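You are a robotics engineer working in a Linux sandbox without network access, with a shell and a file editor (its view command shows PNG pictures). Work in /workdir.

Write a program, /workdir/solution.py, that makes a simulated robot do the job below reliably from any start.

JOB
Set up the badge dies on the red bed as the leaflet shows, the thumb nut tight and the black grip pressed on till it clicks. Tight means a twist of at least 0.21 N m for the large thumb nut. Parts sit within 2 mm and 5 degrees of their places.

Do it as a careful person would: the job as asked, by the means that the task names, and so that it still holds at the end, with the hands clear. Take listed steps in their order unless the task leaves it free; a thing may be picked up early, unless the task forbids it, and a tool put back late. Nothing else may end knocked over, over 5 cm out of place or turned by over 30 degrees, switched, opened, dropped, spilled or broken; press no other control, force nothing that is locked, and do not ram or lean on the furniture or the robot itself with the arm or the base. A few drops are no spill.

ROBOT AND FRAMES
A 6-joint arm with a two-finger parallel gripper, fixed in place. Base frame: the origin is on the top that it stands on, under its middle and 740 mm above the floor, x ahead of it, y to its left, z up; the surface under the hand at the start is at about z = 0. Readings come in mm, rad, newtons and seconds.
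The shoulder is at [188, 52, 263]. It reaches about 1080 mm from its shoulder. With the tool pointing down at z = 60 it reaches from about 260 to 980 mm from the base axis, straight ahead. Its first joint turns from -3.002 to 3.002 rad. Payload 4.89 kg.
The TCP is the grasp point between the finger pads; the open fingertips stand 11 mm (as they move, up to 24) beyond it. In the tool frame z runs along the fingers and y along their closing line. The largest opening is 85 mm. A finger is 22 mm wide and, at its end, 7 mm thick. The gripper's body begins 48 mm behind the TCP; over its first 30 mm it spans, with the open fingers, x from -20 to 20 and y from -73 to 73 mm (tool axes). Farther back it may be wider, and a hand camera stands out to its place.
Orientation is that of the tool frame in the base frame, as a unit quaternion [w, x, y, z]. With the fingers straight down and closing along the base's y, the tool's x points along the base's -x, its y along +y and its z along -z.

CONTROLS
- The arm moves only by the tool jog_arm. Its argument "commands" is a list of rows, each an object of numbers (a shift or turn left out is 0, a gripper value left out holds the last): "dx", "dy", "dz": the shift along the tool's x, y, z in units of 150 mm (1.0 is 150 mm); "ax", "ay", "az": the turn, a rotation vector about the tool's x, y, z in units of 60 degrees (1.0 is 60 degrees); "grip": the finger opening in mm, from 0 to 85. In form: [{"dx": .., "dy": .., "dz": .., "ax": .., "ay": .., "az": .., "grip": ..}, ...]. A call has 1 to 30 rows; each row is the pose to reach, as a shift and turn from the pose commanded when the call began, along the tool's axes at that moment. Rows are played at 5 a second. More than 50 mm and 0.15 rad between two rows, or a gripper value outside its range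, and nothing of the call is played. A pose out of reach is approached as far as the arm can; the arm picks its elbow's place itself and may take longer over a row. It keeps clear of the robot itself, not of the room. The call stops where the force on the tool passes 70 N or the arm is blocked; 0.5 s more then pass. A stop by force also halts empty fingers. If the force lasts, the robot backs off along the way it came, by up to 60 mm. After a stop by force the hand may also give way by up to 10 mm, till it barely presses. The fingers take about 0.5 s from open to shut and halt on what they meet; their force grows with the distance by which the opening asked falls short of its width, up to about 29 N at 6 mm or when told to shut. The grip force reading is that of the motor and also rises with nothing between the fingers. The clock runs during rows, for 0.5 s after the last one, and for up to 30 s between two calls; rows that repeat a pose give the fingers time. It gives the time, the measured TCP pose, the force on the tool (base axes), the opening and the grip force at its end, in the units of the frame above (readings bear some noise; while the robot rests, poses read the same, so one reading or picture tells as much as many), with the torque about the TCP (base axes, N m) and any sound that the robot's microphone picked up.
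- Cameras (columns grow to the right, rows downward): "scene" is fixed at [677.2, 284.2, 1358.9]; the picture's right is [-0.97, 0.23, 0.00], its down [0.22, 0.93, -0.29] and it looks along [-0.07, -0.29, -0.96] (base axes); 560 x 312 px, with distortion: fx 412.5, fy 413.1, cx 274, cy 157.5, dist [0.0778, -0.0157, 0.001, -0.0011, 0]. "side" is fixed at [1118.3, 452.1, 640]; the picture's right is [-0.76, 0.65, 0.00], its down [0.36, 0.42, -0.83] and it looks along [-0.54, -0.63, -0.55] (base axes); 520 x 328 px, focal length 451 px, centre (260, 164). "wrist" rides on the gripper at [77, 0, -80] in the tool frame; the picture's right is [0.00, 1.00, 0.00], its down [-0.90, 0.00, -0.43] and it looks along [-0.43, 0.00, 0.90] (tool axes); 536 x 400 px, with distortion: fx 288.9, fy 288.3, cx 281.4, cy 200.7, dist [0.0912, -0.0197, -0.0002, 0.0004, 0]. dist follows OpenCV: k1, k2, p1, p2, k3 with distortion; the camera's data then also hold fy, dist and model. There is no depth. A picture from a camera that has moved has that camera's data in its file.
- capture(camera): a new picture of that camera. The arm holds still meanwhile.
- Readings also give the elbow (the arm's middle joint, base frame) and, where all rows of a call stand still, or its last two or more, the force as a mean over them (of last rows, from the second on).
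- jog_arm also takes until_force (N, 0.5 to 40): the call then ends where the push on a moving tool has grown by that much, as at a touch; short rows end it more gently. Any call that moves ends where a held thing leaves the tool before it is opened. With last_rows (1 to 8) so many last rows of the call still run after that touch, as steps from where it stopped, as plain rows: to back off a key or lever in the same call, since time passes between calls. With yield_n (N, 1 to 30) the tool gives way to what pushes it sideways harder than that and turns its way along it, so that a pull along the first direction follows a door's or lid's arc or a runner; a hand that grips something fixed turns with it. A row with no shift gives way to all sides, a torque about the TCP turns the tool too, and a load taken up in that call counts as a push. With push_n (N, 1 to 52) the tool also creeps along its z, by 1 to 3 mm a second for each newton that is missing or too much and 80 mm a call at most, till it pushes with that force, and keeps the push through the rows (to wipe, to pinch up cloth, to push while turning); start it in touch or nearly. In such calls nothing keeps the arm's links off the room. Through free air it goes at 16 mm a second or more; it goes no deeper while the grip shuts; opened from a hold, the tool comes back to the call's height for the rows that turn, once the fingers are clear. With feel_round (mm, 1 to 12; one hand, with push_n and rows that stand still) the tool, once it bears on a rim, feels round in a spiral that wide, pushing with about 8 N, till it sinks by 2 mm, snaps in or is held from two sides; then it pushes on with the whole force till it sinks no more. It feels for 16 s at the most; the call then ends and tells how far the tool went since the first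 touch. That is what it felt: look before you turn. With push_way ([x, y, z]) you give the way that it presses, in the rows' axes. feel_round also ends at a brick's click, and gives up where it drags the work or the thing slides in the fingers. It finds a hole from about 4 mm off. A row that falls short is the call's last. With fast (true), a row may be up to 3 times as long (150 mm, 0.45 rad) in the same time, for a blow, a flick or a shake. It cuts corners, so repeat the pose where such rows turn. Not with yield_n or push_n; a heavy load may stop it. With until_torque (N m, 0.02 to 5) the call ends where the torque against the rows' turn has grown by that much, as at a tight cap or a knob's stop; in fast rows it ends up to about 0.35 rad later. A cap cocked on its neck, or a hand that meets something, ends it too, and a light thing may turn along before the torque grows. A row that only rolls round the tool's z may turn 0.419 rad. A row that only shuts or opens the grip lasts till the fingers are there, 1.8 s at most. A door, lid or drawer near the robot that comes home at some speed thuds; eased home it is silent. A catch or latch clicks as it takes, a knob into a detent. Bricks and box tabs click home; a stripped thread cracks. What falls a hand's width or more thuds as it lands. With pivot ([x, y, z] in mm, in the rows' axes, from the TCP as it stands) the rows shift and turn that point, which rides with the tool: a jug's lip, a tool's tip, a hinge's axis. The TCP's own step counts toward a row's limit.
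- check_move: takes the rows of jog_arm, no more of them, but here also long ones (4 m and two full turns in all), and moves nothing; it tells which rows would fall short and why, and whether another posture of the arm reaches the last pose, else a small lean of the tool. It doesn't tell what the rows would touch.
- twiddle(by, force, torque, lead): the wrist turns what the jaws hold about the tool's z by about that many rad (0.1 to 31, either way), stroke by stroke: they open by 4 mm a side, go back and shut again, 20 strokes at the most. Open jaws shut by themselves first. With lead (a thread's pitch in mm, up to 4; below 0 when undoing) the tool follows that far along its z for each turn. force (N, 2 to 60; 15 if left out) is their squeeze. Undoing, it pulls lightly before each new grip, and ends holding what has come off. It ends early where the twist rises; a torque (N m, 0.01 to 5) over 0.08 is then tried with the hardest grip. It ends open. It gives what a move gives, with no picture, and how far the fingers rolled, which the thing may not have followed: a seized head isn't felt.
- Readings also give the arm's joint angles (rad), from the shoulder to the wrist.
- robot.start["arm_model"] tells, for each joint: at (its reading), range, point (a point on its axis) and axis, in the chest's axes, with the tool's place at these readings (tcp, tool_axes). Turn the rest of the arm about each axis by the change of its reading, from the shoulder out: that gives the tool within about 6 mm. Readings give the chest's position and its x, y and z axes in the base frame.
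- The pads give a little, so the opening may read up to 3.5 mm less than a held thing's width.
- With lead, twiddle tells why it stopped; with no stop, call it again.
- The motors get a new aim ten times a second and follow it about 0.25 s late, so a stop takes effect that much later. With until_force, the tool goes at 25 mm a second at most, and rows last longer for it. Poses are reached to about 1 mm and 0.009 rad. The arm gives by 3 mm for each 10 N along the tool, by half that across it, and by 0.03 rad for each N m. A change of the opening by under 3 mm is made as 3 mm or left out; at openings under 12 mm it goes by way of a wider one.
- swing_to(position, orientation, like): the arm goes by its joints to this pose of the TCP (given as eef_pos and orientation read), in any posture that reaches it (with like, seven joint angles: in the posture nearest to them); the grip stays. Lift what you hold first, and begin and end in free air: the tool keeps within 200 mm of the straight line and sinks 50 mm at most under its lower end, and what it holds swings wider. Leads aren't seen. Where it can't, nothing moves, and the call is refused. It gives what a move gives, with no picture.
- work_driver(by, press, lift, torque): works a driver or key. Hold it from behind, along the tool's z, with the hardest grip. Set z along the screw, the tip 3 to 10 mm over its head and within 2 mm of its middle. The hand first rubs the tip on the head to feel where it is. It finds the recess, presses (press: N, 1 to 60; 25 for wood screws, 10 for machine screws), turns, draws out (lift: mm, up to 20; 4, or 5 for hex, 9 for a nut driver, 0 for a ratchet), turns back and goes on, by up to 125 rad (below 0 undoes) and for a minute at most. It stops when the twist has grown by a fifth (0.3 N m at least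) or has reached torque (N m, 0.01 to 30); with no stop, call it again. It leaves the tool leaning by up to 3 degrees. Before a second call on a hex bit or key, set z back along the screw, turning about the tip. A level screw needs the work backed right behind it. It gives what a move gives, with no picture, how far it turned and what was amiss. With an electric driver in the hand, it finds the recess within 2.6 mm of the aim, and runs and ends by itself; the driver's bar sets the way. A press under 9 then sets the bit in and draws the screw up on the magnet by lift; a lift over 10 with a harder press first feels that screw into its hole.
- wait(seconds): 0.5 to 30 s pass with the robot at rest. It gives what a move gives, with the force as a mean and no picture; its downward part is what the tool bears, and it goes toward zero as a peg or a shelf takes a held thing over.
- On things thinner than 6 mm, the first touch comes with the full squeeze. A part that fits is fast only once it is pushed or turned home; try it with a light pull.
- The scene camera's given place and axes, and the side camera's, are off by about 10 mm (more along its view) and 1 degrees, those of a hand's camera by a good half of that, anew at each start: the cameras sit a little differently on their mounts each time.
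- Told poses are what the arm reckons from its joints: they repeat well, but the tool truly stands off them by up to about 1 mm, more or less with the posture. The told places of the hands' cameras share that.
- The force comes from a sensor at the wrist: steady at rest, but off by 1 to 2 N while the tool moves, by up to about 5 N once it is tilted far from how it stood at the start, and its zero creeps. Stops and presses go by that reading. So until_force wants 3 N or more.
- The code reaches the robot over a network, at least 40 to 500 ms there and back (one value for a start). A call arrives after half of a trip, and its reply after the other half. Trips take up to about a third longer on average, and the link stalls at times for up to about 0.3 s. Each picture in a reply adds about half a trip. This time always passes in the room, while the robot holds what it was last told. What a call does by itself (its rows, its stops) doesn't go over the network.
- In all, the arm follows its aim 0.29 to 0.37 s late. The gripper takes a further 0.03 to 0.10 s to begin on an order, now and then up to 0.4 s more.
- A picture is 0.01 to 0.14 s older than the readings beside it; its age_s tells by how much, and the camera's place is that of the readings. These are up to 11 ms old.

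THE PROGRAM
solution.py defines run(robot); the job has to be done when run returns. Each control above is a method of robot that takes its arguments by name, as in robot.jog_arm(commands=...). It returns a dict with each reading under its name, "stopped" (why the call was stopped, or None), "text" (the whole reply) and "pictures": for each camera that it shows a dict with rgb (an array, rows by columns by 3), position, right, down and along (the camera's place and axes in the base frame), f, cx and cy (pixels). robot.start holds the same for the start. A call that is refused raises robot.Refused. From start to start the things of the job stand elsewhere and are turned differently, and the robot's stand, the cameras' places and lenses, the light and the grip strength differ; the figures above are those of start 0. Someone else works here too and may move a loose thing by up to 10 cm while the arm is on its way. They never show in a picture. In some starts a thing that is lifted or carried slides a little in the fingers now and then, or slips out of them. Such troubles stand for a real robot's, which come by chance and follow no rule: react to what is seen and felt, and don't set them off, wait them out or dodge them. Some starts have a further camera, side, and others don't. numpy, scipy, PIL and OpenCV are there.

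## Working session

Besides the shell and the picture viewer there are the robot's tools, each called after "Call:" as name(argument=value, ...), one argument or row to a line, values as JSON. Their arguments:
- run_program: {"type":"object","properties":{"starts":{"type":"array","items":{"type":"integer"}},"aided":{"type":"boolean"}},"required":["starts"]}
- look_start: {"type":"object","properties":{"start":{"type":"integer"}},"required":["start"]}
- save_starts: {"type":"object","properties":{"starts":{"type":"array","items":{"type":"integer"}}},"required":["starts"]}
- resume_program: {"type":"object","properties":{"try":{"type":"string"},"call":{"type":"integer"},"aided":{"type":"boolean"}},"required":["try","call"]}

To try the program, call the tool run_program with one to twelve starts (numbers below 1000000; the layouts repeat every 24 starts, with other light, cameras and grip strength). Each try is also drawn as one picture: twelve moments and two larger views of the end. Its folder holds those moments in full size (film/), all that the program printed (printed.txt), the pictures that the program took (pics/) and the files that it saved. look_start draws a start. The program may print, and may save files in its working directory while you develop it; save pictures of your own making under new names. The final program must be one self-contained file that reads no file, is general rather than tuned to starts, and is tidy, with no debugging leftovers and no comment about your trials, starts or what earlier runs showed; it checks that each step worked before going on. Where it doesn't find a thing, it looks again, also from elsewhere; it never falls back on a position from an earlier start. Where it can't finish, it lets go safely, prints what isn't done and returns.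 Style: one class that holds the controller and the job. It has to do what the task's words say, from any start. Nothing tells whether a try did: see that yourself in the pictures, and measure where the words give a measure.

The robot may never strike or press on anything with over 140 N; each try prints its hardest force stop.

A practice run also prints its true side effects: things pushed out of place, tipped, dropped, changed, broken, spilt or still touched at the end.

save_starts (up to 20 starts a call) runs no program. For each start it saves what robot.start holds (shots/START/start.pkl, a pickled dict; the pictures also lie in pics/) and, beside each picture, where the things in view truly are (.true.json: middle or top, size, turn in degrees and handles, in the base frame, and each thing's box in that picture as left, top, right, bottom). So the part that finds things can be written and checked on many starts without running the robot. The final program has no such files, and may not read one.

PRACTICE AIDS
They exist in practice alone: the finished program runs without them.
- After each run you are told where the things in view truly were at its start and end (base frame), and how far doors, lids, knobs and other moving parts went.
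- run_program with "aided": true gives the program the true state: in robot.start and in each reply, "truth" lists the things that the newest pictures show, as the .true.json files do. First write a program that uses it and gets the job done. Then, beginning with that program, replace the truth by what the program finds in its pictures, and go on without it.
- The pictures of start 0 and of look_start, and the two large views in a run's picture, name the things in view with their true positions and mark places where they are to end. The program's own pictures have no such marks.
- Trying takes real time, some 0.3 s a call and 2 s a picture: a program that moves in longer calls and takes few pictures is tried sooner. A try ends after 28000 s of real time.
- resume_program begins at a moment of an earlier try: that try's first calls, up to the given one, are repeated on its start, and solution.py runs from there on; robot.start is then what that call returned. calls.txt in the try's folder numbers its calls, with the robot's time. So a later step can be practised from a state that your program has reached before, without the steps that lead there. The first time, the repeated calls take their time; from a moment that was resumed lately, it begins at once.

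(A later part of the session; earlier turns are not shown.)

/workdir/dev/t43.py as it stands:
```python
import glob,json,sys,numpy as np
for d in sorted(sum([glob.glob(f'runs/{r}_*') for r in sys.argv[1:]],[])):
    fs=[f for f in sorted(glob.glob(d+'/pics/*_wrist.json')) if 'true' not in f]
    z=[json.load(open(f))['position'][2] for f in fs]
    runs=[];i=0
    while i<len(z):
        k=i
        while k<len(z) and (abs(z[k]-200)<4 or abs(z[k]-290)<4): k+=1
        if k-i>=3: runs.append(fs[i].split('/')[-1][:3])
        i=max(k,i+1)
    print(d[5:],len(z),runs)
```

Call:
run_program(
  starts=[70020,70021,70022,70023,70024,70025,70026,70027,70028,70029,70030,70031],
)

```text
start 70020: the program ran to its end; ended at 636 s after 266 calls; force stops 0; side effects: none; picture: runs/066_start70020/film.png
truly, at the start (base frame, mm): die plate middle [792.0, -206.0, 12.0], turned 4.0 degrees; nylon collar middle [537.0, -9.0, 6.0], turned 124.0 degrees; flat die middle [305.0, -248.0, 13.0], turned -122.0 degrees; blue die ring middle [733.0, -13.0, 8.0], turned 166.0 degrees; cupped die middle [925.0, -5.0, 13.0], turned -53.0 degrees; green die ring middle [393.0, -90.0, 8.0], turned 130.0 degrees; large thumb nut middle [476.0, 9.0, 8.0], turned -23.0 degrees; plate grip middle [311.0, -57.0, 13.0], turned -47.0 degrees
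truly, at the end (base frame, mm): die plate middle [535.0, -134.0, 28.0], turned -178.0 degrees; nylon collar middle [548.0, -133.0, 34.0], turned 124.0 degrees; flat die middle [612.0, -131.0, 41.0], turned -122.0 degrees; blue die ring middle [612.0, -131.0, 42.0], turned 166.0 degrees; cupped die middle [485.0, -136.0, 41.0], turned -53.0 degrees; green die ring middle [484.0, -136.0, 42.0], turned 160.0 degrees; large thumb nut middle [548.0, -133.0, 47.0], turned -62.0 degrees; plate grip middle [441.0, -137.0, 41.0], turned -48.0 degrees; leaflet middle [559.0, -410.0, 133.0], turned -173.0 degrees

start 70021: the program ran to its end; ended at 538 s after 221 calls; force stops 0; side effects: none; picture: runs/066_start70021/film.png
truly, at the start (base frame, mm): die plate middle [498.0, -247.0, 12.0], turned -20.0 degrees; nylon collar middle [622.0, -37.0, 6.0], turned -19.0 degrees; flat die middle [303.0, -182.0, 13.0], turned -126.0 degrees; blue die ring middle [700.0, -242.0, 8.0], turned 2.0 degrees; cupped die middle [844.0, -104.0, 13.0], turned -173.0 degrees; green die ring middle [413.0, 11.0, 8.0], turned 26.0 degrees; large thumb nut middle [767.0, -9.0, 8.0], turned 172.0 degrees; plate grip middle [269.0, -26.0, 13.0], turned 56.0 degrees; leaflet middle [659.0, -447.0, 133.0], turned -175.0 degrees
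truly, at the end (base frame, mm): die plate middle [581.0, -131.0, 28.0], turned -173.0 degrees; nylon collar middle [594.0, -130.0, 34.0], turned -19.0 degrees; flat die middle [658.0, -122.0, 41.0], turned -127.0 degrees; blue die ring middle [658.0, -122.0, 42.0], turned 2.0 degrees; cupped die middle [531.0, -137.0, 41.0], turned -173.0 degrees; green die ring middle [532.0, -138.0, 42.0], turned 24.0 degrees; large thumb nut middle [595.0, -129.0, 47.0], turned 117.0 degrees; plate grip middle [488.0, -142.0, 41.0], turned 57.0 degrees; leaflet middle [659.0, -447.0, 133.0], turned -175.0 degrees

start 70022: the program ran to its end; ended at 509 s after 213 calls; force stops 0; side effects: none; picture: runs/066_start70022/film.png
truly, at the start (base frame, mm): die plate middle [544.0, -115.0, 12.0], turned 160.0 degrees; nylon collar middle [909.0, -373.0, 6.0], turned 176.0 degrees; flat die middle [192.0, -410.0, 13.0], turned -112.0 degrees; blue die ring middle [745.0, -327.0, 8.0], turned 149.0 degrees; cupped die middle [839.0, -358.0, 13.0], turned -26.0 degrees; green die ring middle [302.0, -337.0, 8.0], turned -16.0 degrees; large thumb nut middle [678.0, -232.0, 8.0], turned 15.0 degrees; plate grip middle [232.0, -228.0, 13.0], turned -50.0 degrees; leaflet middle [539.0, -572.0, 133.0], turned 164.0 degrees
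truly, at the end (base frame, mm): die plate middle [514.0, -273.0, 28.0], turned 175.0 degrees; nylon collar middle [528.0, -275.0, 34.0], turned 176.0 degrees; flat die middle [591.0, -281.0, 41.0], turned -112.0 degrees; blue die ring middle [591.0, -281.0, 42.0], turned 149.0 degrees; cupped die middle [464.0, -269.0, 41.0], turned -29.0 degrees; green die ring middle [463.0, -269.0, 42.0], turned -17.0 degrees; large thumb nut middle [527.0, -275.0, 47.0], turned -44.0 degrees; plate grip middle [420.0, -265.0, 41.0], turned -35.0 degrees; leaflet middle [539.0, -572.0, 133.0], turned 164.0 degrees

start 70023: the program ran to its end; ended at 496 s after 211 calls; force stops 0; side effects: none; picture: runs/066_start70023/film.png
truly, at the start (base frame, mm): die plate middle [528.0, -318.0, 12.0], turned 3.0 degrees; nylon collar middle [760.0, -215.0, 6.0], turned 133.0 degrees; flat die middle [366.0, -232.0, 13.0], turned 152.0 degrees; blue die ring middle [755.0, 52.0, 8.0], turned 117.0 degrees; cupped die middle [872.0, -165.0, 13.0], turned -70.0 degrees; green die ring middle [513.0, -15.0, 8.0], turned -154.0 degrees; large thumb nut middle [837.0, -294.0, 8.0], turned 0.0 degrees; plate grip middle [563.0, -77.0, 13.0], turned 79.0 degrees; leaflet middle [538.0, -502.0, 133.0], turned -169.0 degrees; bead tube middle [34.0, -471.0, 37.0], turned 167.0 degrees
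truly, at the end (base frame, mm): die plate middle [565.0, -189.0, 28.0], turned -175.0 degrees; nylon collar middle [579.0, -188.0, 34.0], turned 133.0 degrees; flat die middle [643.0, -183.0, 41.0], turned 152.0 degrees; blue die ring middle [643.0, -183.0, 42.0], turned 116.0 degrees; cupped die middle [515.0, -193.0, 41.0], turned -70.0 degrees; green die ring middle [515.0, -193.0, 42.0], turned -154.0 degrees; large thumb nut middle [579.0, -188.0, 47.0], turned -99.0 degrees; plate grip middle [472.0, -196.0, 41.0], turned 79.0 degrees; leaflet middle [538.0, -502.0, 133.0], turned -169.0 degrees

start 70024: the program ran to its end; ended at 528 s after 231 calls; force stops 0; side effects: none; picture: runs/066_start70024/film.png
truly, at the start (base frame, mm): die plate middle [540.0, -295.0, 12.0], turned -21.0 degrees; nylon collar middle [687.0, -265.0, 6.0], turned 27.0 degrees; flat die middle [216.0, -405.0, 13.0], turned 42.0 degrees; blue die ring middle [771.0, -234.0, 8.0], turned 113.0 degrees; cupped die middle [762.0, -75.0, 13.0], turned -42.0 degrees; green die ring middle [491.0, -52.0, 8.0], turned 176.0 degrees; large thumb nut middle [819.0, -144.0, 8.0], turned 39.0 degrees; plate grip middle [340.0, -209.0, 13.0], turned 167.0 degrees
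truly, at the end (base frame, mm): die plate middle [540.0, -185.0, 28.0], turned -176.0 degrees; nylon collar middle [553.0, -184.0, 33.0], turned 27.0 degrees; flat die middle [617.0, -179.0, 41.0], turned 45.0 degrees; blue die ring middle [617.0, -179.0, 42.0], turned 112.0 degrees; cupped die middle [490.0, -189.0, 41.0], turned -42.0 degrees; green die ring middle [489.0, -189.0, 42.0], turned 176.0 degrees; large thumb nut middle [553.0, -184.0, 46.0], turned 1.0 degrees; plate grip middle [446.0, -192.0, 41.0], turned 168.0 degrees; leaflet middle [583.0, -495.0, 133.0], turned -171.0 degrees

start 70025: the program ran to its end; ended at 757 s after 347 calls; force stops 0; side effects: none; picture: runs/066_start70025/film.png
truly, at the start (base frame, mm): die plate middle [584.0, -341.0, 12.0], turned -146.0 degrees; nylon collar middle [769.0, -467.0, 6.0], turned 166.0 degrees; flat die middle [230.0, -269.0, 13.0], turned 23.0 degrees; blue die ring middle [863.0, -224.0, 8.0], turned -83.0 degrees; cupped die middle [900.0, -347.0, 13.0], turned 117.0 degrees; green die ring middle [263.0, -363.0, 8.0], turned 105.0 degrees; large thumb nut middle [683.0, -117.0, 8.0], turned -103.0 degrees; plate grip middle [324.0, -229.0, 13.0], turned 156.0 degrees; leaflet middle [503.0, -544.0, 133.0], turned 179.0 degrees
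truly, at the end (base frame, mm): die plate middle [509.0, -243.0, 28.0], turned 180.0 degrees; nylon collar middle [524.0, -244.0, 33.0], turned -179.0 degrees; flat die middle [587.0, -244.0, 41.0], turned 9.0 degrees; blue die ring middle [586.0, -244.0, 42.0], turned -121.0 degrees; cupped die middle [459.0, -243.0, 41.0], turned 71.0 degrees; green die ring middle [459.0, -243.0, 42.0], turned 105.0 degrees; large thumb nut middle [523.0, -243.0, 46.0], turned -144.0 degrees; plate grip middle [415.0, -243.0, 41.0], turned 151.0 degrees; leaflet middle [503.0, -544.0, 133.0], turned 179.0 degrees

start 70026: the program ran to its end; ended at 489 s after 209 calls; force stops 0; side effects: none; picture: runs/066_start70026/film.png
truly, at the start (base frame, mm): die plate middle [405.0, -338.0, 12.0], turned 180.0 degrees; nylon collar middle [940.0, -240.0, 6.0], turned -8.0 degrees; flat die middle [441.0, -56.0, 13.0], turned 166.0 degrees; blue die ring middle [717.0, -274.0, 8.0], turned 124.0 degrees; cupped die middle [593.0, -27.0, 13.0], turned -16.0 degrees; green die ring middle [581.0, -276.0, 8.0], turned -138.0 degrees; large thumb nut middle [833.0, -283.0, 8.0], turned -142.0 degrees; plate grip middle [255.0, -200.0, 13.0], turned 169.0 degrees; leaflet middle [584.0, -483.0, 133.0], turned -172.0 degrees
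truly, at the end (base frame, mm): die plate middle [577.0, -167.0, 28.0], turned -174.0 degrees; nylon collar middle [591.0, -166.0, 34.0], turned -8.0 degrees; flat die middle [655.0, -159.0, 41.0], turned 165.0 degrees; blue die ring middle [655.0, -160.0, 42.0], turned 124.0 degrees; cupped die middle [528.0, -172.0, 41.0], turned -16.0 degrees; green die ring middle [527.0, -172.0, 42.0], turned -138.0 degrees; large thumb nut middle [591.0, -165.0, 47.0], turned 124.0 degrees; plate grip middle [484.0, -177.0, 41.0], turned 154.0 degrees; leaflet middle [584.0, -483.0, 133.0], turned -172.0 degrees

start 70027: the program ran to its end; ended at 602 s after 284 calls; force stops 0; side effects: none; picture: runs/066_start70027/film.png
truly, at the start (base frame, mm): die plate middle [649.0, -365.0, 12.0], turned 173.0 degrees; nylon collar middle [821.0, -309.0, 6.0], turned -107.0 degrees; flat die middle [259.0, -398.0, 13.0], turned 4.0 degrees; blue die ring middle [933.0, -390.0, 8.0], turned 5.0 degrees; cupped die middle [834.0, -143.0, 13.0], turned 117.0 degrees; green die ring middle [302.0, -330.0, 8.0], turned -15.0 degrees; large thumb nut middle [692.0, -293.0, 8.0], turned 39.0 degrees; plate grip middle [443.0, -334.0, 13.0], turned 11.0 degrees; leaflet middle [551.0, -506.0, 133.0], turned 176.0 degrees; bead tube middle [-36.0, -453.0, 37.0], turned 160.0 degrees
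truly, at the end (base frame, mm): die plate middle [527.0, -245.0, 28.0], turned 177.0 degrees; nylon collar middle [542.0, -246.0, 34.0], turned 162.0 degrees; flat die middle [605.0, -249.0, 41.0], turned 4.0 degrees; blue die ring middle [605.0, -249.0, 42.0], turned 20.0 degrees; cupped die middle [477.0, -242.0, 41.0], turned 117.0 degrees; green die ring middle [477.0, -242.0, 42.0], turned -16.0 degrees; large thumb nut middle [542.0, -246.0, 47.0], turned 24.0 degrees; plate grip middle [433.0, -240.0, 41.0], turned 10.0 degrees; leaflet middle [551.0, -506.0, 133.0], turned 176.0 degrees

start 70028: the program ran to its end; ended at 496 s after 206 calls; force stops 0; side effects: none; picture: runs/066_start70028/film.png
truly, at the start (base frame, mm): die plate middle [597.0, -50.0, 12.0], turned 43.0 degrees; nylon collar middle [535.0, -336.0, 6.0], turned -173.0 degrees; flat die middle [599.0, -333.0, 13.0], turned 110.0 degrees; blue die ring middle [971.0, -262.0, 8.0], turned -152.0 degrees; cupped die middle [878.0, -347.0, 13.0], turned 35.0 degrees; green die ring middle [445.0, -100.0, 8.0], turned 92.0 degrees; large thumb nut middle [806.0, -165.0, 8.0], turned -160.0 degrees; plate grip middle [294.0, -291.0, 13.0], turned -82.0 degrees
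truly, at the end (base frame, mm): die plate middle [561.0, -223.0, 28.0], turned -178.0 degrees; nylon collar middle [574.0, -223.0, 34.0], turned -173.0 degrees; flat die middle [639.0, -220.0, 41.0], turned 110.0 degrees; blue die ring middle [638.0, -220.0, 42.0], turned 178.0 degrees; cupped die middle [511.0, -225.0, 41.0], turned 35.0 degrees; green die ring middle [511.0, -226.0, 42.0], turned 92.0 degrees; large thumb nut middle [574.0, -223.0, 47.0], turned 102.0 degrees; plate grip middle [467.0, -227.0, 41.0], turned -81.0 degrees; leaflet middle [530.0, -517.0, 133.0], turned 173.0 degrees

start 70029: the program ran to its end; ended at 537 s after 221 calls; force stops 0; side effects: none; picture: runs/066_start70029/film.png
truly, at the start (base frame, mm): die plate middle [573.0, -77.0, 12.0], turned 11.0 degrees; nylon collar middle [975.0, -152.0, 6.0], turned -167.0 degrees; flat die middle [363.0, -283.0, 13.0], turned 168.0 degrees; blue die ring middle [590.0, -287.0, 8.0], turned -124.0 degrees; cupped die middle [750.0, -262.0, 13.0], turned 13.0 degrees; green die ring middle [273.0, -265.0, 8.0], turned -158.0 degrees; large thumb nut middle [772.0, -65.0, 8.0], turned 23.0 degrees; plate grip middle [447.0, -305.0, 13.0], turned -28.0 degrees; leaflet middle [563.0, -499.0, 133.0], turned -172.0 degrees; bead tube middle [-12.0, -457.0, 37.0], turned 167.0 degrees; paint bottle middle [-30.0, -579.0, 47.0], turned -150.0 degrees
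truly, at the end (base frame, mm): die plate middle [520.0, -179.0, 28.0], turned -176.0 degrees; nylon collar middle [535.0, -178.0, 33.0], turned -166.0 degrees; flat die middle [598.0, -173.0, 41.0], turned 167.0 degrees; blue die ring middle [598.0, -173.0, 42.0], turned -124.0 degrees; cupped die middle [470.0, -183.0, 41.0], turned 13.0 degrees; green die ring middle [470.0, -183.0, 42.0], turned -173.0 degrees; large thumb nut middle [535.0, -178.0, 46.0], turned -80.0 degrees; plate grip middle [427.0, -186.0, 41.0], turned -28.0 degrees; leaflet middle [563.0, -499.0, 133.0], turned -172.0 degrees

start 70030: the program ran to its end; ended at 536 s after 191 calls; force stops 0; side effects: none; picture: runs/066_start70030/film.png
truly, at the start (base frame, mm): die plate middle [601.0, -43.0, 12.0], turned 8.0 degrees; nylon collar middle [796.0, -282.0, 6.0], turned -57.0 degrees; flat die middle [301.0, -275.0, 13.0], turned 140.0 degrees; blue die ring middle [611.0, -145.0, 8.0], turned -114.0 degrees; cupped die middle [561.0, -346.0, 13.0], turned 128.0 degrees; green die ring middle [376.0, -365.0, 8.0], turned -60.0 degrees; large thumb nut middle [799.0, -210.0, 8.0], turned 155.0 degrees; plate grip middle [380.0, -77.0, 13.0], turned 106.0 degrees; bead tube middle [-11.0, -483.0, 37.0], turned 163.0 degrees; leaflet middle [630.0, -549.0, 133.0], turned -177.0 degrees
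truly, at the end (base frame, mm): die plate middle [540.0, -243.0, 28.0], turned -180.0 degrees; nylon collar middle [554.0, -243.0, 34.0], turned -57.0 degrees; flat die middle [618.0, -243.0, 41.0], turned 139.0 degrees; blue die ring middle [617.0, -243.0, 42.0], turned -114.0 degrees; cupped die middle [490.0, -243.0, 41.0], turned 128.0 degrees; green die ring middle [489.0, -243.0, 42.0], turned -60.0 degrees; large thumb nut middle [554.0, -243.0, 47.0], turned 73.0 degrees; plate grip middle [446.0, -243.0, 41.0], turned 106.0 degrees; leaflet middle [630.0, -549.0, 133.0], turned -177.0 degrees

start 70031: the program ran to its end; ended at 517 s after 209 calls; force stops 0; side effects: none; picture: runs/066_start70031/film.png
truly, at the start (base frame, mm): die plate middle [673.0, -249.0, 12.0], turned -145.0 degrees; nylon collar middle [808.0, -188.0, 6.0], turned 3.0 degrees; flat die middle [173.0, -290.0, 13.0], turned -148.0 degrees; blue die ring middle [708.0, 41.0, 8.0], turned -72.0 degrees; cupped die middle [942.0, -107.0, 13.0], turned 99.0 degrees; green die ring middle [455.0, -310.0, 8.0], turned 85.0 degrees; large thumb nut middle [865.0, -299.0, 8.0], turned 171.0 degrees; plate grip middle [333.0, -289.0, 13.0], turned -58.0 degrees; leaflet middle [599.0, -492.0, 133.0], turned -175.0 degrees
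truly, at the end (base frame, mm): die plate middle [555.0, -182.0, 28.0], turned -173.0 degrees; nylon collar middle [569.0, -180.0, 33.0], turned 3.0 degrees; flat die middle [632.0, -173.0, 41.0], turned -178.0 degrees; blue die ring middle [632.0, -173.0, 42.0], turned -71.0 degrees; cupped die middle [505.0, -188.0, 41.0], turned 99.0 degrees; green die ring middle [505.0, -188.0, 42.0], turned 85.0 degrees; large thumb nut middle [569.0, -180.0, 46.0], turned 73.0 degrees; plate grip middle [462.0, -193.0, 41.0], turned -58.0 degrees; leaflet middle [599.0, -492.0, 133.0], turned -175.0 degrees
```

```bash
cd /workdir && echo "printed bytes: $(cat runs/06[3-6]_*/printed.txt | wc -c)"; python3 dev/t43.py 063 064 065 066 | grep -v '\[\]' | tee /tmp/f.txt; wc -l < /tmp/f.txt; python3 - <<'E'
import cv2,numpy as np,re
im=[]
for l in open('/tmp/f.txt'):
    d=l.split()[0]; k=re.findall(r"'(\d+)'",l)[0]
    i=cv2.resize(cv2.imread(f'runs/{d}/pics/{k}_wrist.png'),(300,224)); cv2.putText(i,d[9:],(5,20),0,0.6,(0,255,255),2); im.append(i)
while len(im)%5: im.append(0*im[0])
cv2.imwrite('dev/a.png',np.vstack([np.hstack(im[i:i+5]) for i in range(0,len(im),5)]))
E
cmp solution.py dev/good_063.py && echo same; grep -nE "log\(|truth|open\(|pickle|#D|print\(|^class " solution.py; grep -n "#" solution.py | sed -n 28,80p | cut -c1-130
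```

```text
printed bytes: 0
063_start5022 80 ['081', '111']
064_start5029 82 ['151', '248']
064_start5033 91 ['054', '084', '234']
064_start5034 82 ['095', '121']
064_start5035 104 ['153', '256', '282', '309', '322', '346', '371']
064_start5036 86 ['103', '182']
064_start5038 69 ['174']
064_start5039 68 ['180']
065_start70014 81 ['119']
065_start70017 91 ['205', '271']
066_start70020 76 ['051', '084']
066_start70024 72 ['056']
066_start70025 115 ['054', '188', '225', '251', '278', '321']
066_start70027 90 ['078', '133', '162']
14
same
313:def footprint(part, pose):
341:    logs = np.log(cv2.GaussianBlur(rgb, (0, 0), 0.6) + 8)
717:        free = all(distance_across(footprint(other, place), pose.place) > 0.6 * part.radius
822:class BadgeDieSetter:
1007:                blocks.append(footprint(part, pose))
1425:        gaps = [(distance_across(footprint(other, place), body).min(), other)
1815:        print(f"Stopped: {reason}. Not done: {', '.join(left) or 'drawing the hand back'}.")
836:        self.fallen = {}  # and where those were last known that now have to be sought
837:        self.held = None  # the part in the fingers, with its poses in the tool frame
839:        self.blocked = []  # grasps at which the fingers met something on the way down
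845:    # Readings and plain moves
886:            # The arm lands within a step of the commanded pose, so only the mean miss is drift.
923:    # Planning
1105:    # Looking
1240:    # Finding the loose parts
1296:            # On the plate, whose colour it has, only its edges give it away.
1335:    # Picking up and setting down
1555:    # Parts that have fallen
1638:    # Fitting
1783:    # The job
1831:                    # Tightening can turn the plate within the play of its holes.
1834:        except Exception as reason:  # whatever stops the job, the hand has to end safe
```

View /workdir/dev/a.png

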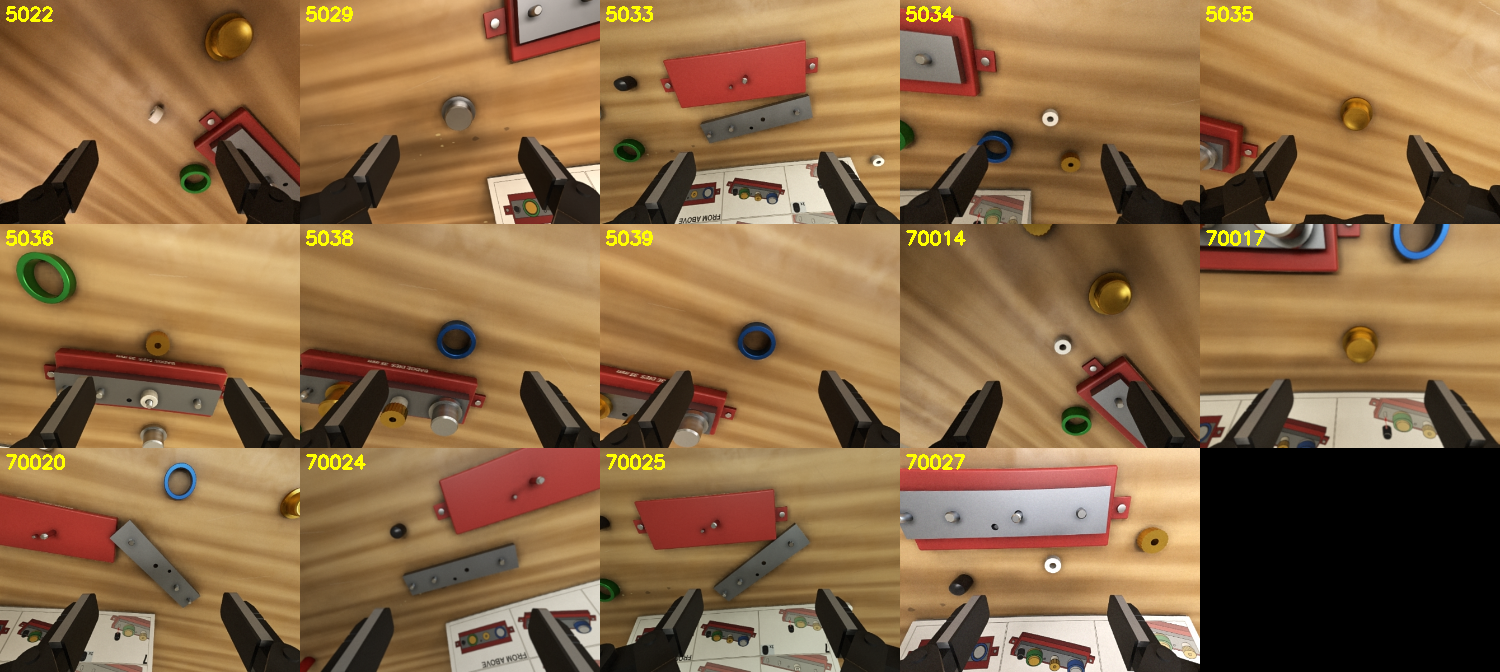

